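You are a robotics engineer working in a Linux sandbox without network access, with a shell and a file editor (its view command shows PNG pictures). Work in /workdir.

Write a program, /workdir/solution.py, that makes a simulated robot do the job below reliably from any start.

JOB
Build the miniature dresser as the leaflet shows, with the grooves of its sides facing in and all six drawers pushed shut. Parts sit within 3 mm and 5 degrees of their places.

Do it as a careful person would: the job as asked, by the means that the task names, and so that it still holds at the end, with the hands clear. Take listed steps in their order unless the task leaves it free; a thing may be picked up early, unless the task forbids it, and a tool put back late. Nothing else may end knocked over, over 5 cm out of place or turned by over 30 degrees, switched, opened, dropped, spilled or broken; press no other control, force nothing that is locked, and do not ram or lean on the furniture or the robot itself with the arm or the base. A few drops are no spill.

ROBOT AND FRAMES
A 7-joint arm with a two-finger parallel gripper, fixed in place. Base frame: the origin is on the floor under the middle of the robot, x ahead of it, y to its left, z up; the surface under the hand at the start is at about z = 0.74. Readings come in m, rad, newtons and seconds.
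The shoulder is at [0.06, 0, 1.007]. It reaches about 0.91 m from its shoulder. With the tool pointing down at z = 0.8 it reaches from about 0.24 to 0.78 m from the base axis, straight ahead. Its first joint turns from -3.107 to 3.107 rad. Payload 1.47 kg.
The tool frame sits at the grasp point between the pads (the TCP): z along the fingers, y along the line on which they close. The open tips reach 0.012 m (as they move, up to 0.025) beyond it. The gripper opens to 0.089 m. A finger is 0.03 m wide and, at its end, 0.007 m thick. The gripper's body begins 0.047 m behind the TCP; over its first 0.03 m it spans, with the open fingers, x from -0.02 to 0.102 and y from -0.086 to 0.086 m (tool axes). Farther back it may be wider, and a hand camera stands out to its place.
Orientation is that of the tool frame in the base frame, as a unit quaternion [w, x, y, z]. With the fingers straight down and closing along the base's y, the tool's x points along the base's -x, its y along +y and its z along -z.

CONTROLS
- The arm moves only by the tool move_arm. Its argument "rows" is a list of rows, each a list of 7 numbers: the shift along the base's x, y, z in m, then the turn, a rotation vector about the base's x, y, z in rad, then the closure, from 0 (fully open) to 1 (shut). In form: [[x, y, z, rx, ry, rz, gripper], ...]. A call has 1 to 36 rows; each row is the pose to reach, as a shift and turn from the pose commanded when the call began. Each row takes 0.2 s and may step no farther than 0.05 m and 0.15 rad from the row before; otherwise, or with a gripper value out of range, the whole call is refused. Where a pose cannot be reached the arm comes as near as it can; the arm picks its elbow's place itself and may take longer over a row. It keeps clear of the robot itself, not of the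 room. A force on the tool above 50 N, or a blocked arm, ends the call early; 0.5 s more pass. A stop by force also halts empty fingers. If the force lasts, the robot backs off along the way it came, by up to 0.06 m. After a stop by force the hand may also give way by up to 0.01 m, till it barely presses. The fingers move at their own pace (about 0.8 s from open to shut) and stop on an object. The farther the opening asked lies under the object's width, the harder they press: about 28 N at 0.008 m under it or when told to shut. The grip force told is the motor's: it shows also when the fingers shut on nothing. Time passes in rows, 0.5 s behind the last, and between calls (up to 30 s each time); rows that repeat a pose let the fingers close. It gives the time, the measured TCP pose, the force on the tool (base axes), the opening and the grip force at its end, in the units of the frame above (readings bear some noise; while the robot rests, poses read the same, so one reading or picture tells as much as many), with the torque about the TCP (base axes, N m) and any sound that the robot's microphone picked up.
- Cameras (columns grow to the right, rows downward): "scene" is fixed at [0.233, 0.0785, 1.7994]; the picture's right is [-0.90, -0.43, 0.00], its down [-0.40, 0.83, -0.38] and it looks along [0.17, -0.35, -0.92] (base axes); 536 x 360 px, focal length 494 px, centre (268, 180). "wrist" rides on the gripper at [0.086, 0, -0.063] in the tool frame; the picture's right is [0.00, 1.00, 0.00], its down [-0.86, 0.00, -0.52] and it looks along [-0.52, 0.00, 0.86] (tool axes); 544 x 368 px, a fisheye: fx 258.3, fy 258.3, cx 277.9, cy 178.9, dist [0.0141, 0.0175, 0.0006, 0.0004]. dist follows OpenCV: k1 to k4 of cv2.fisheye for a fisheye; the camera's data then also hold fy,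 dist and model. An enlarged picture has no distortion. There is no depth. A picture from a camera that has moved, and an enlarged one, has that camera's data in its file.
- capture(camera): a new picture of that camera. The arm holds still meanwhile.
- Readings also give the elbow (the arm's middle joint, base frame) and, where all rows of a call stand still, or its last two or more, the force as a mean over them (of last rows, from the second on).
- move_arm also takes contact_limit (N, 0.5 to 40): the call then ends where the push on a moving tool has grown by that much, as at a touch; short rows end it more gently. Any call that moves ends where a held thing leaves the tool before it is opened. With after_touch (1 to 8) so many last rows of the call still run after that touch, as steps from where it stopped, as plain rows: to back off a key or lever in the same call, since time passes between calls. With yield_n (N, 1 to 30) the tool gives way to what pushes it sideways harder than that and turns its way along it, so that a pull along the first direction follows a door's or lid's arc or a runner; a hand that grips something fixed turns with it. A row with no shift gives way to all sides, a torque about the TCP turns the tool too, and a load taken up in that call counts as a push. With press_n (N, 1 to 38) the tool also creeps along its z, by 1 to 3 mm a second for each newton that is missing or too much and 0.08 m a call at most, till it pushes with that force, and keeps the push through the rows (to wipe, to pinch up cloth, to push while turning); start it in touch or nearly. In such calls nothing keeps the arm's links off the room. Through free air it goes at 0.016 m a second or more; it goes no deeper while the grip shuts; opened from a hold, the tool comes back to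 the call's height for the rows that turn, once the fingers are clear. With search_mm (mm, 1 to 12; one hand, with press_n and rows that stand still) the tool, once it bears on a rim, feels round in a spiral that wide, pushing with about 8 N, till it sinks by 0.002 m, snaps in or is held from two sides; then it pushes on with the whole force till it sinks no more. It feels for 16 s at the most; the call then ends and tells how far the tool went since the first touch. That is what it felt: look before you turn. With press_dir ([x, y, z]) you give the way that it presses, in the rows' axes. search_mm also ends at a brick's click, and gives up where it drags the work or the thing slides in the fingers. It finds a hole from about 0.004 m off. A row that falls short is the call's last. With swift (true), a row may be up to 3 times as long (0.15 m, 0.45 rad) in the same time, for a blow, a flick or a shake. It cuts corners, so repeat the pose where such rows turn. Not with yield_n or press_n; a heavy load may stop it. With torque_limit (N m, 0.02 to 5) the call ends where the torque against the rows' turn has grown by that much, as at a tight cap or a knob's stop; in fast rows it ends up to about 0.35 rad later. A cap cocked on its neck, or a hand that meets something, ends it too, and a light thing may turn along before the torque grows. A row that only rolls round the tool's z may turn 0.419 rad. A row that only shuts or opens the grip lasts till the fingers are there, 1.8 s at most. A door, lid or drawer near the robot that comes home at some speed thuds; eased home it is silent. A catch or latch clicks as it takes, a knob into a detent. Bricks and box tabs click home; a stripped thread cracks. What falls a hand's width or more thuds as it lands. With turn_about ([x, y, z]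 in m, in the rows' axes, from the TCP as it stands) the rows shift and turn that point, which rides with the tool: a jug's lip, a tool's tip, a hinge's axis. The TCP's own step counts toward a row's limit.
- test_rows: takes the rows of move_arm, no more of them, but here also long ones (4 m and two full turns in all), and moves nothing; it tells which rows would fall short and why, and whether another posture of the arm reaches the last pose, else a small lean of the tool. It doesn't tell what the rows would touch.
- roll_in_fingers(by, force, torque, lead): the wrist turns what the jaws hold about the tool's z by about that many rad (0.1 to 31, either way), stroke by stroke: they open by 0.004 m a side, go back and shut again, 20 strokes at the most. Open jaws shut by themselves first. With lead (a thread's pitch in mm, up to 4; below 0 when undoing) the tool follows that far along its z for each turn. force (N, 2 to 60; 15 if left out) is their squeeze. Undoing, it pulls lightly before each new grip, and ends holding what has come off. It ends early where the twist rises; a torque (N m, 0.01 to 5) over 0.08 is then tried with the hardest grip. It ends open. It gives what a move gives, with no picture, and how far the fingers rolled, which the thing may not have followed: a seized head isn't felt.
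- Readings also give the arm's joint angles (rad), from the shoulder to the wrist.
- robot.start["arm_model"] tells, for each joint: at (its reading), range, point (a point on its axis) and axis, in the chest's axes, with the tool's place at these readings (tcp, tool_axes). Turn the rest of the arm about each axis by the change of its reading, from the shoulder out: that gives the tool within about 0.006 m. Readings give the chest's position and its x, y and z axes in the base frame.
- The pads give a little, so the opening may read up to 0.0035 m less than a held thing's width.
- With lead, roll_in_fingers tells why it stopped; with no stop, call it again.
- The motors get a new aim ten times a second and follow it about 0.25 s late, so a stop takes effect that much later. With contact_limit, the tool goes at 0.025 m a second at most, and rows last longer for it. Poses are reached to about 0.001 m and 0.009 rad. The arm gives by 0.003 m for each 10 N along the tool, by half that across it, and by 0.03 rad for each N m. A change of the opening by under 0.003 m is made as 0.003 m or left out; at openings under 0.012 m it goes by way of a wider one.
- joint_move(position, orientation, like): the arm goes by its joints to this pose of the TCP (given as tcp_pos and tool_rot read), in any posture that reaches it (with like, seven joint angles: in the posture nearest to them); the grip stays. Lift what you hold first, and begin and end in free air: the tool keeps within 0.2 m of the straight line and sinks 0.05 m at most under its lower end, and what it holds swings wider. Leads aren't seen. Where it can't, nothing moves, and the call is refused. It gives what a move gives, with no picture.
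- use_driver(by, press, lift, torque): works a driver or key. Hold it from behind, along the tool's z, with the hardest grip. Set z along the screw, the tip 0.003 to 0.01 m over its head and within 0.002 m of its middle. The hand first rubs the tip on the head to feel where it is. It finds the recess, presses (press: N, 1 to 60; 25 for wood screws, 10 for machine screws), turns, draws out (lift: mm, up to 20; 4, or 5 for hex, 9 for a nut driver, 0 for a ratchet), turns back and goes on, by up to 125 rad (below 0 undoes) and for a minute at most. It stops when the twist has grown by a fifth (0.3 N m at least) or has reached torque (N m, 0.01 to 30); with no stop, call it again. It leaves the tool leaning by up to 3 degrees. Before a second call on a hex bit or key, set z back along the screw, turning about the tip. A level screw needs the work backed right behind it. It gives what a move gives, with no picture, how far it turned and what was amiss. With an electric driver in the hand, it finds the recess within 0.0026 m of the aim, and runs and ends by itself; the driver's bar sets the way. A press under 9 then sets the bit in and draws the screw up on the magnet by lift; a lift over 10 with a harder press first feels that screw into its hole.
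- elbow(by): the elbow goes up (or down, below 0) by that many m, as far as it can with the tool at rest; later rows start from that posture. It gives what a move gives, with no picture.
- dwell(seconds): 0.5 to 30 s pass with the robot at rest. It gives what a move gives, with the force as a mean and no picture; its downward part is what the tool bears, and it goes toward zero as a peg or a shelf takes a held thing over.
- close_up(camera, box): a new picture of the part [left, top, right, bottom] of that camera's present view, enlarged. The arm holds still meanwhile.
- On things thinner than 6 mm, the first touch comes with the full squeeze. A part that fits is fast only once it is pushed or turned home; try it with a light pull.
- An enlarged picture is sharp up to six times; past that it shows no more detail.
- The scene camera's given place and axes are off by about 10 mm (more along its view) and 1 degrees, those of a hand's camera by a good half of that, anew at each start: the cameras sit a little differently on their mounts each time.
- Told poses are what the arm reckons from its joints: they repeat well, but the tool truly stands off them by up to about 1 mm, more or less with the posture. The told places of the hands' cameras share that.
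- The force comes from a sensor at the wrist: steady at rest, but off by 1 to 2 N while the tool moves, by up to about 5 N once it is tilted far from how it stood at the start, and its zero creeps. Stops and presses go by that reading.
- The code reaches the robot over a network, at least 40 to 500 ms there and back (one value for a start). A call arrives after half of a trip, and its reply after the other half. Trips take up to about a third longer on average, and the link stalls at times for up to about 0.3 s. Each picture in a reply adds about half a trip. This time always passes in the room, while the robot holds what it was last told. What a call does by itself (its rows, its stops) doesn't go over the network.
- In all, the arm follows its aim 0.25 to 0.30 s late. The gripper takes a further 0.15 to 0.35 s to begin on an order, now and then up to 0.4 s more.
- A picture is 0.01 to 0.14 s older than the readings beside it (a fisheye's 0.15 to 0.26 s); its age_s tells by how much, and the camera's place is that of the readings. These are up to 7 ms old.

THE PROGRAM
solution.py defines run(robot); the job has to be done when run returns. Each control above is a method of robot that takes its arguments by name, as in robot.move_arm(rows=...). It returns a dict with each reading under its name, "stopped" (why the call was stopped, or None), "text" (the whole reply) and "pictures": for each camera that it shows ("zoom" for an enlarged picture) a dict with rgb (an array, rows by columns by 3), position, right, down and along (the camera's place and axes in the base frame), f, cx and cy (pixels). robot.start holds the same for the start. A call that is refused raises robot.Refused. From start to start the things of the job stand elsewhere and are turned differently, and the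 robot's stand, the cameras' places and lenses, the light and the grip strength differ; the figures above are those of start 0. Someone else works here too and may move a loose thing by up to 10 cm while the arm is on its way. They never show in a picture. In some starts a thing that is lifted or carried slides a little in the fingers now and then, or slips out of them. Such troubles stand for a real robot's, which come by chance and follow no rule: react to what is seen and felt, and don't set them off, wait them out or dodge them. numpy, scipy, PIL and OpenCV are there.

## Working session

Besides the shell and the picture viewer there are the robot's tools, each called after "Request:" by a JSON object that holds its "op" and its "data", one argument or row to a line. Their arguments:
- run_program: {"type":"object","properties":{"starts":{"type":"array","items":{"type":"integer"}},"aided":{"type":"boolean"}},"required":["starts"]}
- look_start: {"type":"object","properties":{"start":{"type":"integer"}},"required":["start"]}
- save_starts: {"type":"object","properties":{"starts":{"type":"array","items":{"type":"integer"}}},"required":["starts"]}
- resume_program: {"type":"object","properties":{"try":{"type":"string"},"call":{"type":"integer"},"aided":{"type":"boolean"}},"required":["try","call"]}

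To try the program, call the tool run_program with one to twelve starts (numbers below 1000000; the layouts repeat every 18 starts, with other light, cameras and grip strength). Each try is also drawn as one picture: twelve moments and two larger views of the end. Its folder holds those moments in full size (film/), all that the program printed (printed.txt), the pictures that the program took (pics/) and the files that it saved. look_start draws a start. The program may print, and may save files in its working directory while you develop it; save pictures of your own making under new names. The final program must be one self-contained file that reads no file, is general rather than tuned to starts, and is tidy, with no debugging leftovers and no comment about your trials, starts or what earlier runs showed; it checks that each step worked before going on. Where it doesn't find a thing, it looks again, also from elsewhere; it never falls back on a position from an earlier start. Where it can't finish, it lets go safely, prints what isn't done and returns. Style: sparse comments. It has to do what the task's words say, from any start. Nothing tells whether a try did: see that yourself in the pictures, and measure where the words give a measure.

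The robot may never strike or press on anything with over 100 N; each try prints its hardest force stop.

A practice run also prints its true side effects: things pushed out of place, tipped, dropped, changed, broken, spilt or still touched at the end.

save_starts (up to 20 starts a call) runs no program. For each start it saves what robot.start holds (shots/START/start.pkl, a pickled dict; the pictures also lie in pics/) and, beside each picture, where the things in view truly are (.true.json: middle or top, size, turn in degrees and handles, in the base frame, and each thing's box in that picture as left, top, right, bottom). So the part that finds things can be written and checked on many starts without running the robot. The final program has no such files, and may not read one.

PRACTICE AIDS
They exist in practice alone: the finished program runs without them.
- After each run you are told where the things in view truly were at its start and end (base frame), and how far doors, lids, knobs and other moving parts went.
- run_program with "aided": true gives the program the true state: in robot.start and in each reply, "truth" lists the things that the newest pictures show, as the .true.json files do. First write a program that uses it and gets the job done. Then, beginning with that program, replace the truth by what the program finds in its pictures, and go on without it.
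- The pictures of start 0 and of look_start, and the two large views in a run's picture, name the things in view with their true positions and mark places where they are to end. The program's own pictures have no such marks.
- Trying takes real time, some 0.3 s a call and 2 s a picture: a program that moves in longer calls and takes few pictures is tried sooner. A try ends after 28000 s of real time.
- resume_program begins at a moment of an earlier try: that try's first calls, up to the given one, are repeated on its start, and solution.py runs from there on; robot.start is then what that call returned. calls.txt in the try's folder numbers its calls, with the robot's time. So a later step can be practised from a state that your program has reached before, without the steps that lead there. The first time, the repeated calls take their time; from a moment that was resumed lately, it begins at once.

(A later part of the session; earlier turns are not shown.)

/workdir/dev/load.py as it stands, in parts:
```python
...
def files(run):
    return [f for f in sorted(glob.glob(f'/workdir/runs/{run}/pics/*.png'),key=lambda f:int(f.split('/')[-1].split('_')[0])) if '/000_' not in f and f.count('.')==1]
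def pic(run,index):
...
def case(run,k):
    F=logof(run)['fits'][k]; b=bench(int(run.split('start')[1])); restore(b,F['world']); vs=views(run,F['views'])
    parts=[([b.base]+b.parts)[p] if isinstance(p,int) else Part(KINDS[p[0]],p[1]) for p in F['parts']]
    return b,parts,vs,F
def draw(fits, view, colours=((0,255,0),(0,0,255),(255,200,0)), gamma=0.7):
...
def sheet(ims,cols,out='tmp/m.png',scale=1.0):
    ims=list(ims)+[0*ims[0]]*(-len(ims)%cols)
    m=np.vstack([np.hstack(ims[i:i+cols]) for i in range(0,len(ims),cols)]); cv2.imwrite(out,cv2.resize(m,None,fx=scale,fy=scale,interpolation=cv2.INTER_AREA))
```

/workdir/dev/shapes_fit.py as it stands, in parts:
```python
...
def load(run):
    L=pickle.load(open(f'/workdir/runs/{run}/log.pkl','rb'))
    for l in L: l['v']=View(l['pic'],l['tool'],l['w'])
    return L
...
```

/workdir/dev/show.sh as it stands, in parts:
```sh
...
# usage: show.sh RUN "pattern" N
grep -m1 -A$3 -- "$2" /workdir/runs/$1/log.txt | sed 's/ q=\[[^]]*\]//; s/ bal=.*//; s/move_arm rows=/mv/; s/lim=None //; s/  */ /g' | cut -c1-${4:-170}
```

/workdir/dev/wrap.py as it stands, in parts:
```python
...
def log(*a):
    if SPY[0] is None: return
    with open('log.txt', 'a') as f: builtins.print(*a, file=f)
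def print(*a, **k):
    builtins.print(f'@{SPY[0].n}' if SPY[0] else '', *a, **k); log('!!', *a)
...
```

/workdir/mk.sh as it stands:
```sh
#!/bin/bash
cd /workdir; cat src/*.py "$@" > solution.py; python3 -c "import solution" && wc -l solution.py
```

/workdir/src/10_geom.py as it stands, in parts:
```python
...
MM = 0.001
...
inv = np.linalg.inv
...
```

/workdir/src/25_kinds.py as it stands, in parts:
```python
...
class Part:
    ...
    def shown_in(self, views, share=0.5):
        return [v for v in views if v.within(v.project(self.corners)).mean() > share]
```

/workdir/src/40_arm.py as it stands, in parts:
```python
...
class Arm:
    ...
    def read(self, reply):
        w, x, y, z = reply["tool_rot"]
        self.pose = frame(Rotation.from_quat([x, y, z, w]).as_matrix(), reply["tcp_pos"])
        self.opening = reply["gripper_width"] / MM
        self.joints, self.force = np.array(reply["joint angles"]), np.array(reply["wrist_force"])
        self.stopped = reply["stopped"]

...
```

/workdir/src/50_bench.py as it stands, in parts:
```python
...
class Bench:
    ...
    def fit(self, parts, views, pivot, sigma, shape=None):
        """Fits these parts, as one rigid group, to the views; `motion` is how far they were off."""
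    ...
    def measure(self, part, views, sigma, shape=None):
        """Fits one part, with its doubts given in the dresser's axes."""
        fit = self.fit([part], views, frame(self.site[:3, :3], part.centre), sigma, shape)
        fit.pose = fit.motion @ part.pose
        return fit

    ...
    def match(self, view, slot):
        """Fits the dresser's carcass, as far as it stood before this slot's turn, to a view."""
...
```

```bash
cd /workdir && grep -n "EXAMINED\|!!\|^==" runs/017_start61/log.txt | cut -c1-150
```

```text
1:== back mark 2 t=339
50:== back mark 32 t=381
53:  EXAMINED back out -0.2 True site [-0.34  1.12] 0.0
54:== top mark 34 t=382
85:== top mark 57 t=420
88:  EXAMINED top out -0.3 True site [-0.03  0.95] 0.0
89:== lower left shelf mark 59 t=422
130:== lower left shelf mark 92 t=484
133:  EXAMINED lower left shelf out -0.4 True site [0.13 1.07] -0.0
134:== lower right shelf mark 94 t=486
176:== lower right shelf mark 128 t=546
179:  EXAMINED lower right shelf out -0.4 True site [0.4  2.44] -0.2
180:== upper left shelf mark 130 t=547
221:== upper left shelf mark 163 t=607
224:  EXAMINED upper left shelf out -1.1 True site [0.17 2.41] -0.3
225:== upper right shelf mark 165 t=608
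266:== upper right shelf mark 198 t=668
269:  EXAMINED upper right shelf out -0.7 True site [-0.01  2.65] -0.2
270:== bottom left drawer mark 200 t=669
313:== bottom left drawer mark 232 t=725
316:  EXAMINED bottom left drawer out 0.1 True site [0.16 2.19] -0.1
317:== bottom right drawer mark 234 t=726
360:== bottom right drawer mark 267 t=792
364:  EXAMINED bottom right drawer out -1.5 True site [0.35 2.56] 0.1
365:== middle left drawer mark 269 t=793
408:== middle left drawer mark 303 t=859
411:  EXAMINED middle left drawer out -0.9 True site [0.31 2.31] -0.1
412:== middle right drawer mark 305 t=860
430:!! middle right drawer: the arm was stopped on its way (stopped in row 7: the held thing left the tool; the commanded pose is now the measured one
461:== middle right drawer mark 338 t=925
472:!! middle right drawer: the fingers didn't get hold of the drawer
493:== middle right drawer mark 359 t=963
533:== middle right drawer mark 390 t=1015
545:  EXAMINED middle right drawer out -0.2 True site [-0.11  2.69] 0.0
546:== upper left drawer mark 396 t=1022
593:== upper left drawer mark 433 t=1097
596:  EXAMINED upper left drawer out -0.3 True site [-0.04  2.6 ] -0.3
597:== upper right drawer mark 435 t=1098
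642:== upper right drawer mark 468 t=1162
645:  EXAMINED upper right drawer out 0.2 True site [0.09 2.86] 0.1
646:== rail mark 470 t=1163
687:== rail mark 495 t=1203
690:  EXAMINED rail out 0.1 True site [-0.08  2.82] 0.0
693:== bottom left drawer mark 498 t=1208
697:  EXAMINED bottom left drawer out 0.0 True site [-0.2   2.44] -0.0
698:== bottom right drawer mark 500 t=1210
702:  EXAMINED bottom right drawer out 0.1 True site [-0.28  2.55] 0.0
703:== middle left drawer mark 502 t=1211
707:  EXAMINED middle left drawer out 2.7 False site [-0.21  2.77] 0.0
734:!! middle left drawer: it isn't seen in its place
813:== middle left drawer mark 603 t=1394
817:  EXAMINED middle left drawer out 7.8 False site [-0.01  2.84] -0.1
828:  EXAMINED middle left drawer out 2.8 False site [-0.07  2.88] 0.1
837:  EXAMINED middle left drawer out -0.7 True site [-0.1   2.88] 0.2
838:== middle right drawer mark 620 t=1424
842:  EXAMINED middle right drawer out 0.7 True site [-0.22  2.49] 0.3
843:== upper left drawer mark 622 t=1426
846:  EXAMINED upper left drawer out 0.4 True site [-0.05  3.08] 0.2
847:== upper right drawer mark 624 t=1428
851:  EXAMINED upper right drawer out 1.3 True site [0.13 3.06] 0.0
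852:!! drift [0.13 3.06] 0.0
855:!! The dresser is built and its drawers are shut.
856:!! t 1433.7
```

```bash
cd /workdir && awk '/\[31[6-9]\]/{f=1} f{print} /\[35[0-2]\]/{if(f)exit}' runs/017_start61/log.txt | sed 's/ q=\[[^]]*\]//; s/ bal=.*//; s/move_arm rows=/mv/; s/lim=None //; s/  */ /g' | cut -c1-190 | head -90
```

```text
 [318] mv23 t=891.0 p=[334.1 13.1 823.5] F=[-0.6 0.6 0.2] w=50.8 
 [319] mv8 t=892.9 p=[347.1 16.3 829.6] F=[-0.4 0.7 0.2] w=41.6 STOP stopped in row 7: the held thing left the tool; the commanded pose is now the measured one
!! middle right drawer: the arm was stopped on its way (stopped in row 7: the held thing left the tool; the commanded pose is now the measured one)
 route slack 1.24 z 160
 [320] mv12 t=896.0 p=[426.5 80. 961.1] F=[-0.7 0.7 0.5] w=41.6 
 planned [ 0.16 0.14 0. 1.88 0.08 1.66 -3. ]
 [321] joint_move rows=0 t=897.5 p=[426.5 79.7 961. ] F=[-0.5 0.7 0. ] w=41.6 
 [322] mv1 t=899.2 p=[426.5 79.8 960.8] F=[-0.5 0.6 0. ] w=88.9 
 route slack 1.22 z 192
 [325] mv6 t=902.7 p=[429.2 -56.2 960.9] F=[-0.4 1.2 0.3] w=88.9 
 planned [-0.55 0.15 0.46 1.88 -0.1 1.66 -3.19]
 [326] joint_move rows=0 t=903.6 p=[429.2 -56.7 960.7] F=[-0.4 0.8 0. ] w=88.9 
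 route slack 1.22 z 192
 [329] mv6 t=907.1 p=[322. 22.6 961. ] F=[-0.2 0.3 0.1] w=88.9 
 [330] mv2 t=908.2 p=[ 322.3 22.7 1000.6] F=[-0.5 0.7 0.1] w=88.9 
 planned [ 0.06 -0.22 -0. 2.29 0.03 1.62 -3.09]
 [331] joint_move rows=0 t=911.7 p=[ 322.5 23. 1001. ] F=[-0.1 0.4 0.4] w=88.9 
 [332] mv2 t=912.8 p=[322.5 23.3 961. ] F=[-0.2 0.9 0.2] w=88.9 
 judge drawer[191. -62. -8.][ 0. -0. -10.] 0.75 views 2 like 0.62
 judge drawer[ 35. -116. -8.][ 0. 1. 158.] 0.58 views 3 like 0.57
 identify drawer[ 34. -115. -7.][ -0. 0. -22.] same=False
 judge drawer[ 34. -115. -7.][ -0. 0. -22.] 0.71 views 3 like 0.62
 FOUND 16 drawer[191. -62. -8.][ 0. -0. -10.] drawer[430. -25. -9.][ 13. 8. 122.] rail[-335. -139. -6.][0. 0. 0.] drawer[ 34. -115. -7.][ -0. 0. -22.]
 route slack 1.22 z 192
 [335] mv8 t=920.7 p=[ 511.5 49.5 1040.8] F=[-0.2 0.8 0. ] w=88.9 
 planned [ 0.08 0.41 -0. 1.28 0.05 1.99 -3.05]
 [336] joint_move rows=0 t=924.2 p=[ 510.8 49.5 1041.1] F=[-0.7 0.8 0. ] w=88.9 
 fit 126 @338 base+: d=[-0.68 -0.17 -0.13][-0. -0.01 -0.03] sup=0.82
 fit 127 @338 base+: d=[-0.68 1.78 -0.13][-0.01 -0.01 -0.07] sup=0.83
 fit 128 @338 base+: d=[-0.15 1.4 0.09][ 0. 0. -0.19] sup=0.23
 fit 129 @338 base+: d=[ 1.68 1.6 -0.08][-0.01 -0. -0.46] sup=0.23
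 fit 130 @338 base+: d=[-0.2 1.74 0.03][-0.01 -0. 1.13] sup=0.34
 fit 131 @338 base+: d=[ 2.18 3.03 -0.1 ][-0. -0. 2.22] sup=0.45
== middle right drawer mark 338 t=925
 take drawer[ 34. -115. -7.][ -0. 0. -22.] cost 2.74 room 9 g [ 0. -23. 29.] [ 0. 0.14 -0.99] [ 0.13 -0.61 0.02 3.02 -0.1 0.61 -2.53]
 route slack 1.17 z 272
 [339] mv10 t=930.8 p=[324.5 28.9 838.5] F=[-0.4 0.7 0.1] w=88.9 
 [340] mv1 t=932.3 p=[324.3 28.8 838.2] F=[-0.3 0.6 0.1] w=68.9 
 fit 132 @342 drawer: d=[ 0.36 0.63 -0.59][0.71 0.01 0.13] sup=0.64
 identify drawer[ 34. -115. -8.][ 0. 0. -22.] same=True
 [343] mv12 lim=6.0 t=938.8 p=[332.7 25.1 777.5] F=[-0.7 0.6 -0.1] w=68.9 
 [344] mv1 t=940.3 p=[332.7 25.2 777.6] F=[-0.7 0.4 0.1] w=41.6 
 [345] mv1 t=941.8 p=[332.7 25.2 777.6] F=[-0.6 0.5 0.1] w=68.9 
 [346] mv8 t=944.1 p=[324.4 28.5 837.3] F=[-0.4 0.3 -0.1] w=68.9 
!! middle right drawer: the fingers didn't get hold of the drawer
 route slack 1.22 z 160
 [347] mv11 t=947.2 p=[385.6 68.6 960.4] F=[-0.6 0.4 0.3] w=68.9 
 [348] mv1 t=948.8 p=[385.5 68.6 960.4] F=[-0.5 0.2 0.3] w=88.9 
 route slack 1.22 z 192
 [351] mv6 t=952.2 p=[407.1 -57.1 960.8] F=[-0.1 0.4 0.3] w=88.9 
```

```bash
cd /workdir && sed -n '480,545p;700,736p;813,838p' runs/017_start61/log.txt | sed 's/ q=\[[^]]*\]//; s/ bal=.*//; s/move_arm rows=/mv/; s/lim=None //; s/  */ /g' | cut -c1-190
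```

```text
 judge drawer[191. -61. -7.][ 0. -0. -10.] 0.66 views 2 like 0.58
 judge drawer[-40. -98. -7.][ 1. 1. 156.] 0.58 views 3 like 0.53
 identify drawer[-40. -97. -7.][ 0. 1. -24.] same=False
 judge drawer[-40. -97. -7.][ 0. 1. -24.] 0.70 views 3 like 0.59
 FOUND 16 drawer[191. -61. -7.][ 0. -0. -10.] drawer[430. -25. -9.][ 13. 8. 122.] rail[-335. -139. -6.][0. 0. 0.] drawer[-40. -97. -7.][ 0. 1. -24.]
 route slack 1.22 z 192
 [357] mv8 t=962.1 p=[ 505.6 29.8 1041.5] F=[-0.3 0.3 0.2] w=88.9 
 fit 133 @359 base+: d=[ 0.33 0.38 -0.11][-0. 0. 0.] sup=0.83
 fit 134 @359 base+: d=[ 0.33 2.33 -0.12][-0.01 0. -0.02] sup=0.83
 fit 135 @359 base+: d=[-0.6 1.16 0. ][-0.01 -0. 0.26] sup=0.21
 fit 136 @359 base+: d=[-6.67 0.89 0.21][0.01 0. 2.55] sup=0.20
 fit 137 @359 base+: d=[0.02 1.83 0.01][-0.02 -0. 0.04] sup=0.29
 fit 138 @359 base+: d=[-8.09 1.91 -0.06][-0.01 -0. 0.08] sup=0.29
== middle right drawer mark 359 t=963
 take drawer[-40. -97. -7.][ 0. 1. -24.] cost 2.51 room 9 g [ 0. -23. 29.] [ 0. 0.14 -0.99] [ 0.37 -0.43 0.03 2.9 -0.16 0.57 -2.2 ]
 route slack 1.24 z 272
 [360] mv9 t=968.3 p=[342.3 102.7 889.3] F=[-0.4 0.6 -0.1] w=88.9 
 [361] mv2 t=969.4 p=[341.6 103.2 837.2] F=[-0.4 0.7 -0.1] w=88.9 
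 [362] mv1 t=970.9 p=[341.5 103.1 837.4] F=[-0.2 0.6 0.1] w=68.9 
 fit 139 @364 drawer: d=[ 0.49 -0.06 -0.35][-0.01 -0.32 0.13] sup=0.64
 identify drawer[-40. -97. -8.][ 0. 0. -23.] same=True
 [365] mv12 lim=6.0 t=977.8 p=[350.4 99.8 777.2] F=[-0.3 0.4 0. ] w=68.9 
 [366] mv1 t=979.3 p=[350.3 99.7 777.1] F=[-0.3 0.3 -0.1] w=51.1 
 [367] mv5 t=981.0 p=[350. 99.8 802.9] F=[-0.4 0.7 0. ] w=51.1 
 fit 140 @369 drawer held: d=[-0.77 0.54 0.02][0.16 0.22 0.26] sup=0.65
 route slack 1.16 z 50
 [370] mv6 t=984.8 p=[351.2 17.4 830. ] F=[-0.4 0.6 -0.1] w=51.1 
 [371] mv2 t=985.9 p=[381.7 19.7 829.8] F=[-0.4 0.7 0.3] w=51.1 
 fit 141 @373 drawer held: d=[-0.38 0.08 -0.06][ 0.01 -0.26 0.19] sup=0.81
 fit 142 @373 base+: d=[ 0.72 0.34 -0.26][0.01 0.1 0.08] sup=0.72
 gauge 62.5 62.9
 [374] mv5 lim=6.0 t=989.5 p=[394.3 18.9 829.7] F=[-0.1 0.7 -0.1] w=51.1 
 fit 143 @376 drawer held: d=[ 0.43 -0.06 -0.03][-0.06 0.02 -0.03] sup=0.81
 fit 144 @376 base+: d=[ 0.08 -0.23 -0.33][-0.01 0.12 -0.01] sup=0.65
 gauge 50.3 50.7
 [377] mv1 lim=6.0 t=992.3 p=[393.7 18.6 829.5] F=[-0.3 0.4 0. ] w=51.1 
 [378] mv11 lim=5.0 t=995.2 p=[403. 18.9 829.8] F=[-0.2 0.5 -0.1] w=51.1 
 fit 145 @380 drawer held: d=[-0.27 -0.03 0.2 ][ 0.08 0.29 -0.05] sup=0.69
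 fit 146 @380 base+: d=[ 0.09 -0.05 -0.19][0.01 0.08 0.04] sup=0.65
 gauge 40.8 41.2
 [381] mv8 lim=5.0 t=999.4 p=[418.3 18.2 829.7] F=[-0.6 0.6 0.1] w=51.1 
 fit 147 @383 drawer held: d=[ 0.19 0.02 -0.28][-0.05 -0.28 0.06] sup=0.70
 fit 148 @383 base+: d=[ 0.12 0.28 -0.51][ 0.01 0.07 -0.11] sup=0.61
 fit 149 @383 base+: d=[ 0.12 0.29 -0.51][ 0.01 0.07 -0.11] sup=0.61
 gauge 26.1 26.4
 pushed in: out 26.26 stop 26
 [384] mv1 t=1003.3 p=[418.1 18.1 829.6] F=[-0.9 0.6 0.4] w=59.2 
 [385] mv5 t=1005.0 p=[380.3 18.4 829.6] F=[-0.7 0.3 0. ] w=59.2 
 [386] mv1 t=1006.5 p=[380.1 18.7 830.2] F=[-0.4 0.8 0.2] w=22.4 
 [387] mv2 t=1007.7 p=[377.9 18.8 828.6] F=[-0.4 0.8 0.1] w=22.4 
 [388] mv18 lim=9.0 t=1012.0 p=[422.5 18.1 828.8] F=[-0.6 0.6 0.1] w=22.4 
 [389] mv5 t=1013.7 p=[394.3 18.4 858.5] F=[-0.2 0.9 0.1] w=22.4 
 [390] mv1 t=1015.2 p=[394.1 18.5 858.3] F=[-0.4 1. 0.3] w=72.1 
== middle right drawer mark 390 t=1015
 fit 150 @392 base+: d=[-0.47 -0.09 -0.63][-0.07 0.17 0.25] sup=0.66
 fit 151 @392 drawer: d=[0.08 0.05 0.02][-0.03 -0. 0.07] sup=0.47
 fit 152 @392 drawer: d=[-0.22 10.45 -0.08][-2.16 0.04 -0.22] sup=0.55
 fit 153 @392 drawer: d=[ 1.16 11.37 0.95][-4.68 0.37 0.86] sup=0.40
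 fit 154 @392 drawer: d=[-0.99 -5.38 -0.87][ 6.12 -0.23 -0.4 ] sup=0.50
 route slack 1.30 z 89
 [393] mv5 t=1019.6 p=[408.2 19.1 938.9] F=[-0.8 1. 0.3] w=72.1 
 planned [ 0.06 -0.54 0. 2.69 -0.02 0.79 -3.06]
 [394] joint_move rows=0 t=1020.8 p=[407.9 19.2 937.9] F=[-0.6 0.7 0. ] w=72.1 
 fit 155 @396 base+: d=[-0.16 0.19 -0.23][-0.15 0.2 -0.07] sup=0.73
 fit 156 @396 drawer: d=[0.19 0.23 0.01][-0. 0. 0.13] sup=0.50
 EXAMINED middle right drawer out -0.2 True site [-0.11 2.69] 0.0
 fit 203 @502 drawer: d=[ 0.16 -0.01 0.02][0. 0. 0.12] sup=0.47
 fit 204 @502 drawer: d=[ 0.43 11.87 0.89][0.6 0.04 0.04] sup=0.68
 EXAMINED bottom right drawer out 0.1 True site [-0.28 2.55] 0.0
== middle left drawer mark 502 t=1211
 fit 205 @504 base+: d=[ 0.17 0.3 -0.39][-0.13 0.19 -0.01] sup=0.70
 fit 206 @504 drawer: d=[-0.17 0.56 0.02][-0. -0. -0.14] sup=0.45
 fit 207 @504 drawer: d=[0.38 9.32 0.54][-3.73 0.07 0.21] sup=0.71
 EXAMINED middle left drawer out 2.7 False site [-0.21 2.77] 0.0
 [505] mv1 t=1215.4 p=[391.1 51.2 930.9] F=[-0.5 0.2 0.4] w=22.0 
 route slack 1.10 z 162
 [506] mv5 t=1217.4 p=[372.3 74.7 849. ] F=[-0.8 0.4 0.3] w=22.0 
 [507] mv2 t=1218.5 p=[402.2 81.3 828.5] F=[-0.6 0.5 0.5] w=22.0 
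 [508] mv8 lim=9.0 t=1220.8 p=[422.8 81.3 828.6] F=[-0.6 0.1 0.2] w=22.0 
 [509] mv5 t=1222.6 p=[395. 81.2 858. ] F=[-0.5 0.3 0. ] w=22.0 
 [510] mv1 t=1224.1 p=[395.2 81.4 858.4] F=[-0.5 0.3 0.1] w=72.1 
 fit 208 @512 base+: d=[ 0.62 0.04 -0.37][-0.04 0.19 0.23] sup=0.64
 fit 209 @512 drawer: d=[-0.24 0.07 0.01][-0.03 -0. -0.19] sup=0.40
 fit 210 @512 drawer: d=[-0.11 8.85 -0.49][ 0.73 -0.07 -0.15] sup=0.53
 fit 211 @512 drawer: d=[ 0.74 11.62 1.24][-4.48 0.01 1.58] sup=0.36
 fit 212 @512 drawer: d=[ 0.22 -5.39 -0.81][5.5 0.2 0.02] sup=0.45
 route slack 1.29 z 90
 [513] mv6 t=1228.4 p=[405.9 80.8 938.4] F=[-0.2 0.5 0.7] w=72.1 
 fit 213 @515 base+: d=[-0.67 -0.04 -0.51][-0.07 0.21 -0.2 ] sup=0.69
 fit 214 @515 drawer: d=[-0.21 0.46 0.01][-0. 0. -0.16] sup=0.45
 fit 215 @515 drawer: d=[ 0.26 10.72 -0.15][0.18 0.05 0.04] sup=0.54
 fit 216 @515 drawer: d=[ 0.14 4.25 -0.05][ 1.6 0.03 -0.19] sup=0.36
 fit 217 @515 drawer: d=[ 0.82 -4.84 -0.22][0.72 0.08 0.02] sup=0.26
 route slack 1.25 z 170
 [516] mv7 t=1232.9 p=[416.7 115.4 938.7] F=[-1.1 0.1 0.1] w=72.1 
 fit 218 @518 base+: d=[ 0.34 -0.26 -0.42][-0.13 0.13 -0.06] sup=0.71
 fit 219 @518 drawer: d=[-0.21 0.67 -0.04][ 0.03 0. -0.16] sup=0.47
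 fit 220 @518 drawer: d=[-0.49 11.28 0.05][ 0.02 -0.21 -0.51] sup=0.51
 fit 221 @518 drawer: d=[-0.58 3.09 -0.6 ][ 3.08 -0.03 -0.06] sup=0.33
 fit 222 @518 drawer: d=[-0.92 3.71 -0.76][ 1.35 -0.11 0.03] sup=0.23
!! middle left drawer: it isn't seen in its place
 route slack 1.22 z 170
 [519] mv8 t=1237.6 p=[504.2 153.7 961.4] F=[-0.5 0.2 0. ] w=72.1 
== middle left drawer mark 603 t=1394
 fit 229 @605 base+: d=[ 0.1 -0.08 0.36][-0.03 -0.02 0.04] sup=0.75
 fit 230 @605 drawer: d=[0. 0. 0.][0. 0. 0.] sup=0.00
 fit 231 @605 drawer: d=[ 0. 4.16 -0.01][-0.1 -0. -0.08] sup=0.63
 EXAMINED middle left drawer out 7.8 False site [-0.01 2.84] -0.1
 [606] mv1 t=1399.8 p=[ 470.8 10.2 1040.4] F=[-0.4 0.5 0.1] w=21.7 
 route slack 1.12 z 272
 [607] mv16 t=1404.1 p=[379.3 77.7 889. ] F=[-0.7 0.3 0.1] w=21.7 
 [608] mv3 t=1405.6 p=[397.2 81.8 829.1] F=[-0.7 0.2 0. ] w=21.7 
 [609] mv12 lim=9.0 t=1408.7 p=[423.1 81.3 829.2] F=[-0.7 0.5 0.1] w=21.7 
 [610] mv5 t=1410.4 p=[394.1 82. 859.2] F=[-0.3 0.8 0.4] w=21.7 
 [611] mv1 t=1412.1 p=[394.4 82.1 859.2] F=[-0.3 0.7 0.3] w=72.4 
 fit 232 @613 base+: d=[ 0.14 -0.04 -0.37][-0.04 0.2 0.19] sup=0.67
 fit 233 @613 drawer: d=[-0.24 0.18 0.02][-0.03 -0. -0.19] sup=0.39
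 fit 234 @613 drawer: d=[0.17 9.17 1.18][-1.08 0.03 -0.97] sup=0.70
 EXAMINED middle left drawer out 2.8 False site [-0.07 2.88] 0.1
 [614] mv1 t=1416.0 p=[394.4 82.1 859.2] F=[-0.4 0.7 0.3] w=22.4 
 [615] mv2 t=1417.1 p=[401.9 81.8 828.4] F=[-0.5 0.9 0.2] w=22.4 
 [616] mv9 lim=9.0 t=1419.6 p=[422.5 81.1 828.8] F=[-0.6 0.1 0.1] w=22.4 
 [617] mv5 t=1421.3 p=[394.7 81.2 858.5] F=[-0.9 0.1 0.3] w=22.4 
 [618] mv1 t=1423.1 p=[394.6 81.3 858.5] F=[-0.9 0. 0.3] w=72.1 
 fit 235 @620 base+: d=[ 0.12 -0. -0.55][-0.04 0.22 0.05] sup=0.66
 fit 236 @620 drawer: d=[-0.23 0.83 0.02][-0.01 0. -0.2 ] sup=0.44
 fit 237 @620 drawer: d=[-0.45 12.74 0.79][ 1.23 -0.01 -0.63] sup=0.65
 EXAMINED middle left drawer out -0.7 True site [-0.1 2.88] 0.2
== middle right drawer mark 620 t=1424
```

```bash
cd /workdir && python3 -c "
import cv2,numpy as np
ims=[cv2.imread(f'runs/017_start61/fit_{k:03d}_0.jpg') for k in (206,209,214,219,151,156)]
cv2.imwrite('tmp/m.png',np.vstack([np.hstack(ims[:3]),np.hstack(ims[3:])]))"
```

```text
(no output)
```

View /workdir/tmp/m.png

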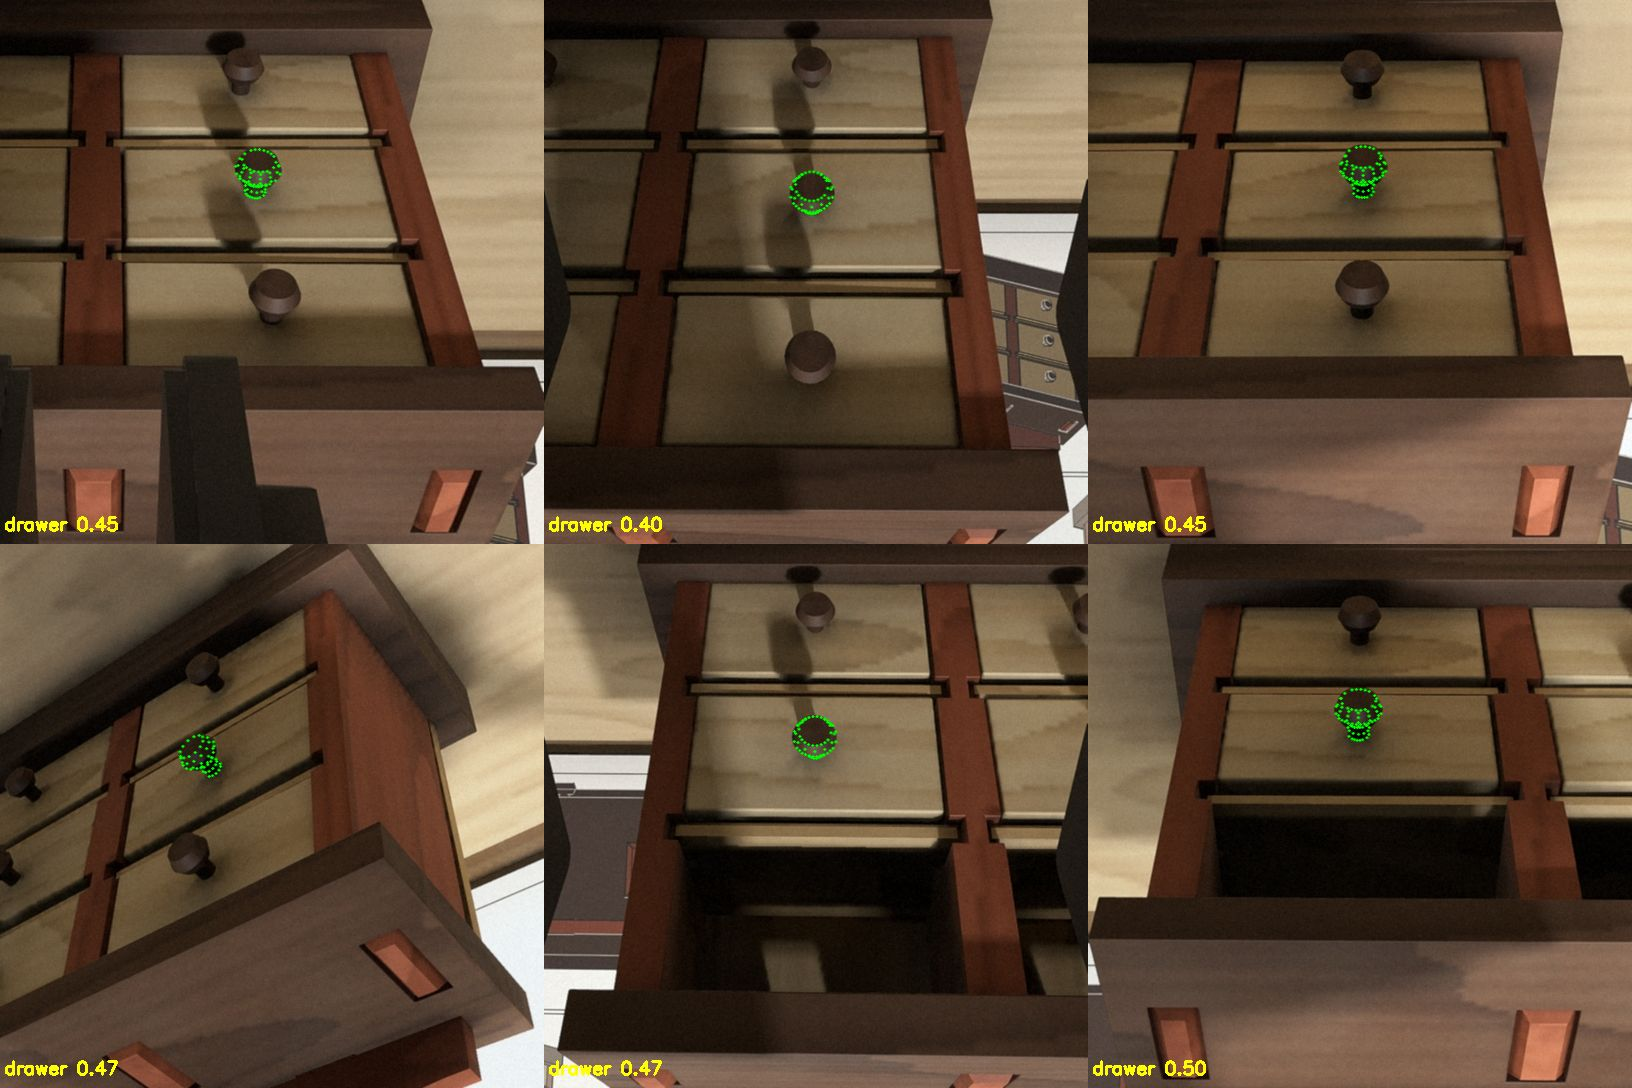

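```bash
cd /workdir && find runs/017_start61 -maxdepth 1 -not -name 'fit_*' | head -20; find runs/017_start61/film -maxdepth 1 | sort | tail -8; find runs -maxdepth 1 | sort | tail -12
```

```text
runs/017_start61
runs/017_start61/log.txt
runs/017_start61/film
runs/017_start61/calls.txt
runs/017_start61/solution.py
runs/017_start61/printed.txt
runs/017_start61/pics
runs/017_start61/log.pkl
runs/017_start61/film.png
runs/017_start61/film/04_228s.png
runs/017_start61/film/05_354s.png
runs/017_start61/film/06_495s.png
runs/017_start61/film/07_761s.png
runs/017_start61/film/08_893s.png
runs/017_start61/film/09_1047s.png
runs/017_start61/film/10_1289s.png
runs/017_start61/film/11_1434s.png
runs/013_start26
runs/013_start31
runs/014_start36
runs/014_start40
runs/014_start44
runs/014_start46
runs/014_start49
runs/014_start51
runs/015_start0
runs/016_start54
runs/016_start61
runs/017_start61
```

View /workdir/runs/017_start61/film.png

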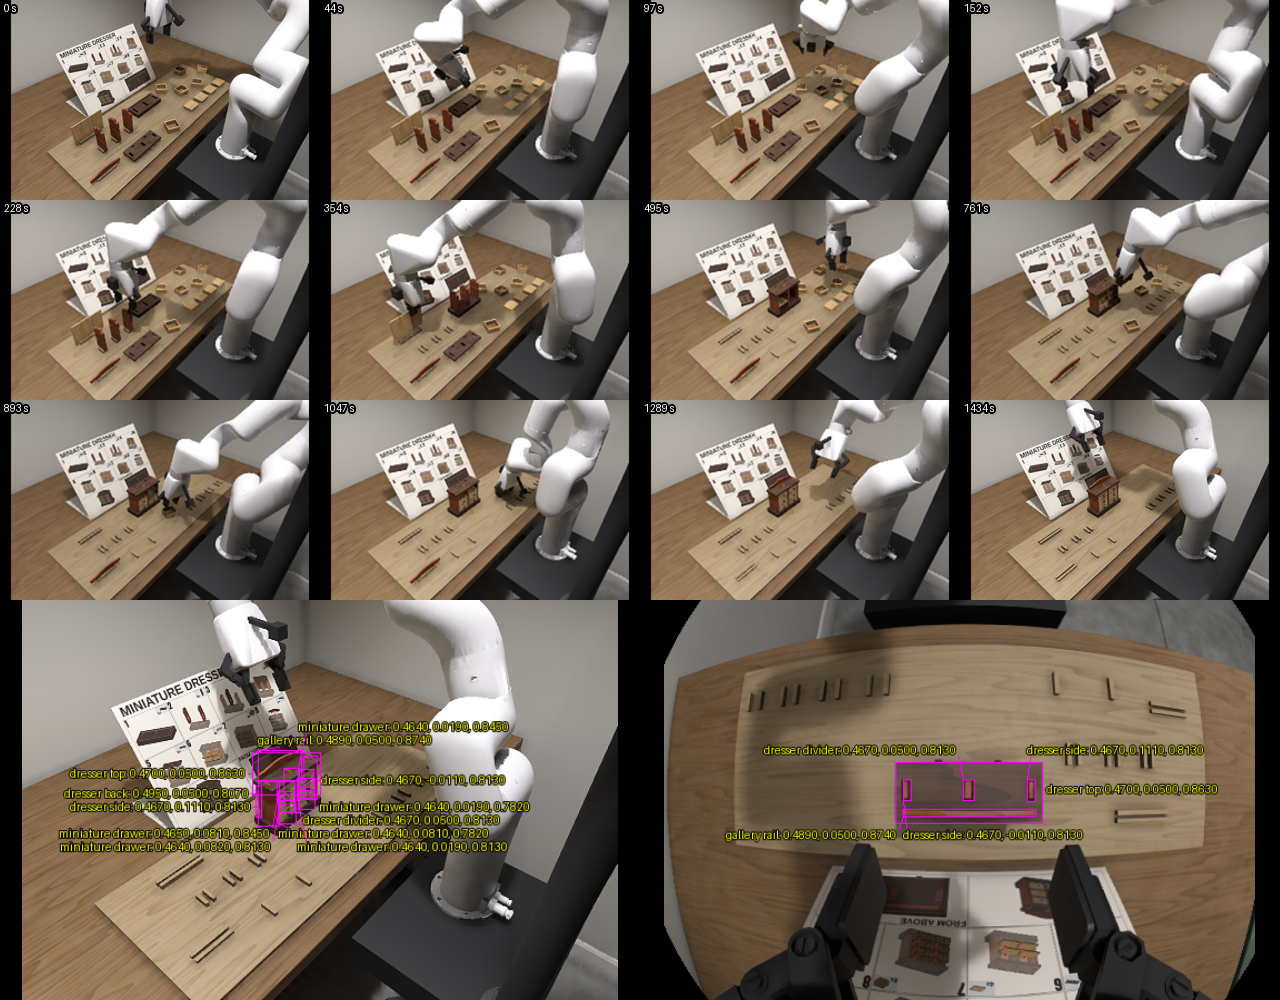

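```bash
cd /workdir && find runs/017_start61/pics -name '*true*' | head -3; find runs/017_start61/pics | sort -t/ -k4 -n | tail -3; tail -3 runs/017_start61/calls.txt | cut -c1-200
```

```text
runs/017_start61/pics/869_zoom.png
runs/017_start61/pics/871_zoom.json
runs/017_start61/pics/871_zoom.png
810 1429.8 s dwell
811 1429.9 s close_up
812 1433.7 s move_arm
```

```bash
cd /workdir && ./mk.sh dev/wrap.py && cat > tmp/shelf_depth.py <<'E'
from dev.load import *
import re,sys
run=sys.argv[1]
L=open(f'runs/{run}/log.txt').read().splitlines()
cur=''
for i,l in enumerate(L):
    if l.startswith('=='): cur=l
    m=re.match(r'\s+fit (\d+) @(\d+) base\+',l)
    if m and ('shelf' in cur or 'drawer' in cur) and i+1<len(L) and (any('EXAMINED' in x for x in L[i+1:i+6]) or 'pushed in' in ''.join(L[i+1:i+4])):
        k=int(m[1]); b,parts,vs,F=case(run,k)
        f=b.fit(parts,vs,F['pivot'],F['sigma']); place=f.motion@b.site
        for p in b.built: p.pose=f.motion@p.pose
        out=[]
        for p in b.parts:
            if p.slot and p.kind.name=='shelf':
                p.pose=place@p.slot.seat
                if p.shown_in(vs,0.3):
                    g=b.measure(p,vs,(0.2,2,0.2,0.1,0.1,0.3))
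                    out.append(f'{p.slot.name[:7]} {(inv(place)@g.pose)[1,3]/MM+3:+.1f}({g.support:.2f})')
        print(cur[3:32],k,'EX' if any('EXAMINED' in x for x in L[i+1:i+6]) else 'in',*sorted(out))
E
python3 tmp/shelf_depth.py 017_start61
```

```text
1838 solution.py
 lower left shelf mark 59 t=42 42 in
 lower left shelf mark 92 t=48 43 EX lower l +0.2(0.14)
 lower right shelf mark 94 t=4 54 in lower l +0.1(0.11)
 lower right shelf mark 128 t= 55 EX lower l -0.5(0.21) lower r -1.3(0.09)
 upper left shelf mark 130 t=5 66 in lower l +0.8(0.03) lower r -1.4(0.06)
 upper left shelf mark 130 t=5 67 in lower l +0.5(0.87) lower r +0.7(0.87)
 upper left shelf mark 163 t=6 68 EX lower l -1.5(0.12) lower r -2.5(0.04) upper l +0.9(0.06)
 upper right shelf mark 165 t= 79 in lower l +1.3(0.08) lower r -0.1(0.03) upper l +0.0(0.00)
 upper right shelf mark 165 t= 80 in lower l +0.3(0.85) lower r +0.0(0.79) upper l -0.0(0.00)
 upper right shelf mark 198 t= 81 EX lower l -4.4(0.41) lower r +0.5(0.05) upper l -2.7(0.23) upper r -3.1(0.10)
 bottom left drawer mark 200 t 93 in lower l +1.2(0.20) lower r +0.0(0.00) upper l +3.8(0.58) upper r +0.0(0.00)
 bottom left drawer mark 200 t 94 in lower l -0.7(0.60) lower r -0.0(0.00) upper l +0.6(0.73) upper r +0.7(0.18)
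 bottom left drawer mark 232 t 95 EX lower l -1.8(0.04) lower r -0.0(0.01) upper l -1.8(0.08) upper r +0.1(0.06)
 bottom right drawer mark 234  107 in lower l -0.0(0.00) lower r +3.9(0.31) upper l -0.0(0.00) upper r +2.0(0.47)
 bottom right drawer mark 234  108 in lower l -0.0(0.00) lower r -1.6(0.44) upper l +0.5(0.13) upper r +0.2(0.73)
 bottom right drawer mark 267  109 EX lower l -0.0(0.01) lower r +1.2(0.08) upper l -0.5(0.07) upper r -2.4(0.07)
 middle left drawer mark 269 t 121 in lower l -0.0(0.00) lower r +0.7(0.02) upper l +2.4(0.22) upper r -0.0(0.00)
 middle left drawer mark 303 t 122 EX lower l -1.8(0.47) lower r -1.7(0.11) upper l -1.9(0.05) upper r -0.9(0.12)
 middle right drawer mark 359  148 in lower l +0.8(0.25) lower r +0.0(0.00) upper l +0.0(0.00) upper r +5.6(0.16)
 middle right drawer mark 359  149 in lower l +1.3(0.92) lower r +0.0(0.00) upper l +0.0(0.00) upper r +0.6(0.53)
 middle right drawer mark 390  155 EX lower r +0.0(0.00) upper r +0.0(0.00)
 upper left drawer mark 396 t= 166 in lower l +1.4(0.13) lower r -3.6(0.13) upper l +0.0(0.00) upper r -0.4(0.14)
 upper left drawer mark 433 t= 167 EX lower l +2.7(0.12) lower r +0.4(0.12) upper l +5.6(0.68) upper r +2.4(0.20)
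 upper right drawer mark 435 t 181 in lower l -3.3(0.13) lower r -1.2(0.13) upper l -0.9(0.20) upper r +0.0(0.00)
 upper right drawer mark 468 t 182 EX lower l +3.3(0.11) lower r +0.6(0.10) upper l -1.8(0.13) upper r -0.8(0.32)
 bottom left drawer mark 498 t 199 EX lower l +0.1(0.03) lower r -0.7(0.33) upper l -0.0(0.02) upper r -1.2(0.06)
 bottom right drawer mark 500  202 EX lower l +1.3(0.92) lower r +1.3(0.89) upper l +1.9(0.92) upper r +1.9(0.87)
 middle left drawer mark 502 t 205 EX lower l +1.3(0.82) lower r +1.2(0.92) upper l -2.1(0.68) upper r +1.9(0.95)
 middle left drawer mark 502 t 228 EX lower l -0.0(0.00) lower r -0.0(0.00) upper l -0.0(0.00) upper r -0.0(0.00)
 middle left drawer mark 603 t 229 EX lower l -0.0(0.00) lower r +0.0(0.00) upper l -0.0(0.00) upper r -0.0(0.00)
 middle left drawer mark 603 t 232 EX
 middle left drawer mark 603 t 235 EX lower l +1.2(0.64) lower r +0.7(0.85) upper l +2.1(0.58) upper r +1.4(0.65)
 middle right drawer mark 620  238 EX lower l +1.3(0.68) lower r +1.1(0.88) upper l +2.2(0.60) upper r +1.7(0.69)
 upper left drawer mark 622 t= 241 EX lower l +1.5(0.80) lower r +1.2(0.88) upper l -3.0(0.56) upper r +1.9(0.50)
 upper right drawer mark 624 t 243 EX lower l +1.2(0.76) lower r +0.8(0.93) upper l +2.0(0.62) upper r +1.5(0.69)
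```

```bash
cd /workdir && cat > tmp/t.py <<'E'
from dev.load import *
run='017_start61'
ims=[]
for k in (43,66,67,95,122,167):
    b,parts,vs,F=case(run,k)
    f=b.fit(parts,vs,F['pivot'],F['sigma']); print(k,f.support,f.d[:3]/MM,F['d'][:3]/MM,vs[0].file,F['views'][0][0])
    ims.append(draw([f],vs[0]))
sheet(ims,3,scale=0.7)
print(len(files(run)), files(run)[:3])
E
python3 tmp/t.py
```

```text
 43 0.10970394619522791 [-1.41 -1.71 -0.18] [-0.33  0.03 -0.34] /workdir/runs/017_start61/pics/310_zoom.png 22
 66 0.21167217768826085 [-0.14 -1.09  0.47] [-0.05  0.07 -0.25] /workdir/runs/017_start61/pics/382_zoom.png 35
 67 0.44672602399866485 [-0.64 16.94  0.29] [-0.05  0.07 -0.25] /workdir/runs/017_start61/pics/382_zoom.png 35
 95 0.25657139470164486 [2.27 4.28 1.28] [-0.47 -0.16 -0.05] /workdir/runs/017_start61/pics/457_zoom.png 50
 122 0.11113207963795657 [1.76 2.31 0.33] [ 0.01 -0.32 -0.62] /workdir/runs/017_start61/pics/531_zoom.png 64
 167 0.15875217449955295 [ 4.34 -0.72  0.08] [-0.02 -0.15 -0.43] /workdir/runs/017_start61/pics/666_zoom.png 90
 142 ['/workdir/runs/017_start61/pics/219_zoom.png', '/workdir/runs/017_start61/pics/221_wrist.png', '/workdir/runs/017_start61/pics/226_zoom.png']
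```

```bash
cd /workdir && python3 - <<'E'
from tmp.sub import sub
s=open('dev/load.py').read()
s=s.replace("""    return [f for f in sorted(glob.glob(f'/workdir/runs/{run}/pics/*.png'),key=lambda f:int(f.split('/')[-1].split('_')[0])) if '/000_' not in f and f.count('.')==1]""",
"""    fs=[f for f in sorted(glob.glob(f'/workdir/runs/{run}/pics/*.png'),key=lambda f:int(f.split('/')[-1].split('_')[0])) if '/000_' not in f and f.count('.')==1]
    if 'RESUME = b' in open(f'/workdir/runs/{run}/solution.py').read(): fs=fs[next(i for i,f in enumerate(fs) if '_wrist' in f):]
    return fs""")
open('dev/load.py','w').write(s)
E
python3 tmp/shelf_depth.py 017_start61
```

```text
 lower left shelf mark 59 t=42 42 in
 lower left shelf mark 92 t=48 43 EX lower l +0.4(0.80)
 lower right shelf mark 94 t=4 54 in lower l -0.0(0.00)
 lower right shelf mark 128 t= 55 EX lower l -0.0(0.81) lower r +0.4(0.83)
 upper left shelf mark 130 t=5 66 in lower l +1.3(0.88) lower r +1.3(0.90)
 upper left shelf mark 130 t=5 67 in lower l +1.2(0.88) lower r +1.3(0.90)
 upper left shelf mark 163 t=6 68 EX lower l +0.3(0.76) lower r +0.4(0.90) upper l +1.2(0.78)
 upper right shelf mark 165 t= 79 in lower l +0.5(0.83) lower r +0.2(0.79) upper l +1.2(0.64)
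 upper right shelf mark 165 t= 80 in lower l +0.5(0.83) lower r +0.2(0.79) upper l +1.9(0.00)
 upper right shelf mark 198 t= 81 EX lower l +0.1(0.79) lower r +0.1(0.76) upper l +0.9(0.81) upper r +0.7(0.72)
 bottom left drawer mark 200 t 93 in lower l +0.1(0.60) lower r -0.0(0.00) upper l -0.2(0.80) upper r +0.0(0.00)
 bottom left drawer mark 200 t 94 in lower l +0.1(0.60) lower r +0.0(0.00) upper l -0.1(0.81) upper r -0.0(0.00)
 bottom left drawer mark 232 t 95 EX lower l +0.2(0.51) lower r -0.3(0.55) upper l -0.1(0.79) upper r -1.0(0.70)
 bottom right drawer mark 234  107 in lower l -0.0(0.00) lower r +0.5(0.45) upper l -0.0(0.00) upper r +0.6(0.79)
 bottom right drawer mark 234  108 in lower l -0.0(0.00) lower r -0.1(0.44) upper l -0.0(0.00) upper r +0.8(0.76)
 bottom right drawer mark 267  109 EX lower l +0.4(0.51) lower r +0.5(0.50) upper l -0.2(0.79) upper r +0.0(0.80)
 middle left drawer mark 269 t 121 in lower l +0.0(0.00) lower r +0.4(0.69) upper l +1.6(0.67) upper r +0.0(0.00)
 middle left drawer mark 303 t 122 EX lower l +1.6(0.77) lower r +0.7(0.62) upper l +2.2(0.57) upper r +0.7(0.70)
 middle right drawer mark 359  148 in lower l +1.4(0.78) lower r +0.0(0.00) upper l +0.0(0.00) upper r +2.1(0.57)
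 middle right drawer mark 359  149 in lower l +1.4(0.78) lower r +0.0(0.00) upper l +0.0(0.00) upper r +2.1(0.57)
 middle right drawer mark 390  155 EX lower l +0.5(0.62) lower r +1.5(0.91) upper l +2.3(0.85) upper r +2.4(0.94)
 upper left drawer mark 396 t= 166 in lower l +1.3(0.92) lower r +1.3(0.97) upper l +0.0(0.00) upper r +2.1(0.83)
 upper left drawer mark 433 t= 167 EX lower l +1.3(0.86) lower r +1.4(0.97) upper l +2.0(0.88) upper r +2.1(0.91)
 upper right drawer mark 435 t 181 in lower l +1.5(0.94) lower r +1.1(0.90) upper l +2.0(0.92) upper r -0.0(0.00)
 upper right drawer mark 468 t 182 EX lower l +1.4(0.86) lower r +1.2(0.86) upper l +2.0(0.93) upper r +1.9(0.88)
 bottom left drawer mark 498 t 199 EX lower l +1.3(0.92) lower r +1.2(0.91) upper l +2.0(0.92) upper r +1.9(0.87)
 bottom right drawer mark 500  202 EX lower l +1.3(0.82) lower r +1.2(0.92) upper l -2.1(0.68) upper r +1.9(0.95)
 middle left drawer mark 502 t 205 EX lower l +1.3(0.92) lower r +1.2(0.91) upper l +2.1(0.92) upper r +2.0(0.93)
 middle left drawer mark 502 t 228 EX lower l -0.0(0.00) lower r -0.0(0.00) upper l +0.0(0.00) upper r -0.0(0.00)
 middle left drawer mark 603 t 229 EX lower l -0.0(0.00) lower r -0.0(0.00) upper l -0.0(0.00) upper r -0.0(0.00)
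 middle left drawer mark 603 t 232 EX lower l -0.6(0.36) lower r +1.2(0.90) upper l +2.1(0.60) upper r +1.8(0.68)
 middle left drawer mark 603 t 235 EX lower l +1.3(0.69) lower r +1.1(0.88) upper l -3.6(0.52) upper r +1.8(0.69)
 middle right drawer mark 620  238 EX lower l +1.5(0.80) lower r +1.2(0.88) upper l -3.1(0.55) upper r +1.9(0.49)
 upper left drawer mark 622 t= 241 EX lower l +1.2(0.76) lower r +0.8(0.93) upper l +1.9(0.62) upper r +1.5(0.70)
 upper right drawer mark 624 t 243 EX lower l +1.1(0.84) lower r +0.8(0.86) upper l +1.7(0.68) upper r +1.7(0.52)
```

```bash
cd /workdir && sed -n '134,180p' runs/017_start61/log.txt | sed 's/ q=\[[^]]*\]//; s/ bal=.*//; s/move_arm rows=/mv/; s/lim=None //; s/  */ /g' | cut -c1-150
```

```text
== lower right shelf mark 94 t=486
 take shelf[ 215. -158. -8.][ -0. 1. -180.] cost 1.56 room 9 g [ 0. -27. 16.] [ 0. 0.17 -0.98] [-0.49 -0.14 0.01 2.59 -0.09 0.84 -0.41]
 route slack 1.22 z 160
 [95] mv23 t=492.9 p=[ 370.8 -120.6 926.9] F=[0.4 0.6 0.2] w=72.1 
 [96] mv5 t=494.6 p=[ 346.3 -164.8 928.4] F=[0.2 0.6 0.1] w=72.1 
 [97] mv4 t=496.1 p=[ 346.1 -164.6 836.7] F=[0.2 0.7 0.4] w=72.1 
 [98] mv1 t=497.6 p=[ 346. -164.6 836.8] F=[0.2 0.7 0.2] w=75.2 
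 fit 45 @100 shelf: d=[0.45 1.15 0.14][-0.93 -0.34 -0.01] sup=0.91
 [101] mv12 lim=6.0 t=502.6 p=[ 337.7 -165.5 776.7] F=[0.2 0.5 0.2] w=75.2 
 [102] mv1 t=503.9 p=[ 337.7 -165.4 776.9] F=[0.2 0.6 0.6] w=57.0 
 [103] mv5 t=505.6 p=[ 337.3 -164.8 801.6] F=[-0.1 0.3 -0.1] w=57.0 
 fit 46 @105 shelf held: d=[-0.43 -0.06 0.31][-0.11 -0.15 -0.37] sup=0.89
 route slack 1.12 z 120
 [106] mv24 t=513.2 p=[358.8 -9.6 889.7] F=[-0.2 0.7 0.2] w=57.0 
 [107] mv4 t=514.7 p=[354.1 18.5 888.9] F=[0. 0.4 0.1] w=57.0 
 planned [ 0.07 -0.66 0.01 2.9 -0.02 0.74 -3.04]
 [108] joint_move rows=0 t=516.0 p=[354. 19.1 888.9] F=[-0.1 0.5 -0.1] w=57.0 
 [109] mv3 t=517.4 p=[375.8 20.3 815.1] F=[0.1 0.7 0.2] w=57.0 
 fit 47 @111 shelf held: d=[ 0.46 0.22 -0.04][-0.34 0.14 -0.57] sup=0.73
 fit 48 @111 base+: d=[ 0.55 0.52 -0.46][-0.04 0.09 -0.11] sup=0.69
 gauge 63.2 63.8
 [112] mv5 lim=6.0 t=520.9 p=[389.6 20. 815. ] F=[-0.3 0.7 0.1] w=57.0 
 fit 49 @114 shelf held: d=[-0.56 0.26 0.08][-0.16 0.18 0.02] sup=0.79
 fit 50 @114 base+: d=[-0.1 0.32 -0.53][-0.03 0.1 0.05] sup=0.70
 gauge 50.1 50.1
 [115] mv1 lim=6.0 t=523.5 p=[388.6 19.7 815. ] F=[0. 0.7 0.1] w=57.0 
 [116] mv10 lim=5.0 t=526.3 p=[398.8 19.5 815.5] F=[-0.2 0.4 0.2] w=57.0 
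 fit 51 @118 shelf held: d=[ 0.2 -0.07 0.47][ 0.06 -0.07 0.19] sup=0.77
 fit 52 @118 base+: d=[ 0.02 0.96 -0.54][-0.02 0.08 0.06] sup=0.73
 gauge 41.5 41.7
 [119] mv9 lim=5.0 t=530.5 p=[416.1 19.5 815. ] F=[-0.3 0.6 -0.1] w=57.0 
 fit 53 @121 shelf held: d=[-0.39 0.07 -0.44][-0.01 0.14 -0.05] sup=0.89
 fit 54 @121 base+: d=[ 0.15 -0.54 -0.13][ 0.01 0.11 -0.16] sup=0.64
 gauge 23.5 23.5
 pushed in: out 23.53 stop 25
 [122] mv1 t=533.6 p=[416. 19.5 815. ] F=[ 0.1 0.7 -0.1] w=65.5 
 [123] mv5 t=535.3 p=[378.1 19.8 814.8] F=[0.1 0.7 0.2] w=65.5 
 [124] mv1 t=536.9 p=[378.3 19.8 814.8] F=[0. 0.7 0.3] w=22.0 
 [125] mv1 t=537.8 p=[381.2 19.5 814.3] F=[0.1 0.5 0.1] w=22.0 
 [126] mv17 lim=9.0 t=541.9 p=[423. 18.7 813.7] F=[-0.1 0.5 0. ] w=22.0 
 [127] mv5 t=543.6 p=[394.1 19. 843.1] F=[-0.2 0.4 0.1] w=22.0 
 [128] mv1 t=545.6 p=[394.5 18.7 843.5] F=[-0.2 0.5 0.1] w=71.7 
== lower right shelf mark 128 t=546
 fit 55 @130 base+: d=[-0.12 0.08 -0.23][-0.01 0.21 0.04] sup=0.67
 fit 56 @130 shelf: d=[ 0.08 0.38 -0.03][-0.06 0.05 -0.05] sup=0.83
 EXAMINED lower right shelf out -0.4 True site [0.4 2.44] -0.2
== upper left shelf mark 130 t=547
```

```bash
cd /workdir && python3 -c "
import cv2,numpy as np
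ims=[]
for r in ['017_start61','014_start36','014_start40','014_start44','014_start46','014_start49','014_start51']:
    m=cv2.imread(f'runs/{r}/film.png')[600:,640:]
    ims.append(m)
ims[0]=cv2.resize(ims[0][140:240,230:390],None,fx=4,fy=4,interpolation=cv2.INTER_CUBIC)
ims+=[0*ims[0]]*2
cv2.imwrite('tmp/m.png',np.vstack([np.hstack(ims[i:i+3]) for i in (0,3,6)]))"
```

```text
(no output)
```

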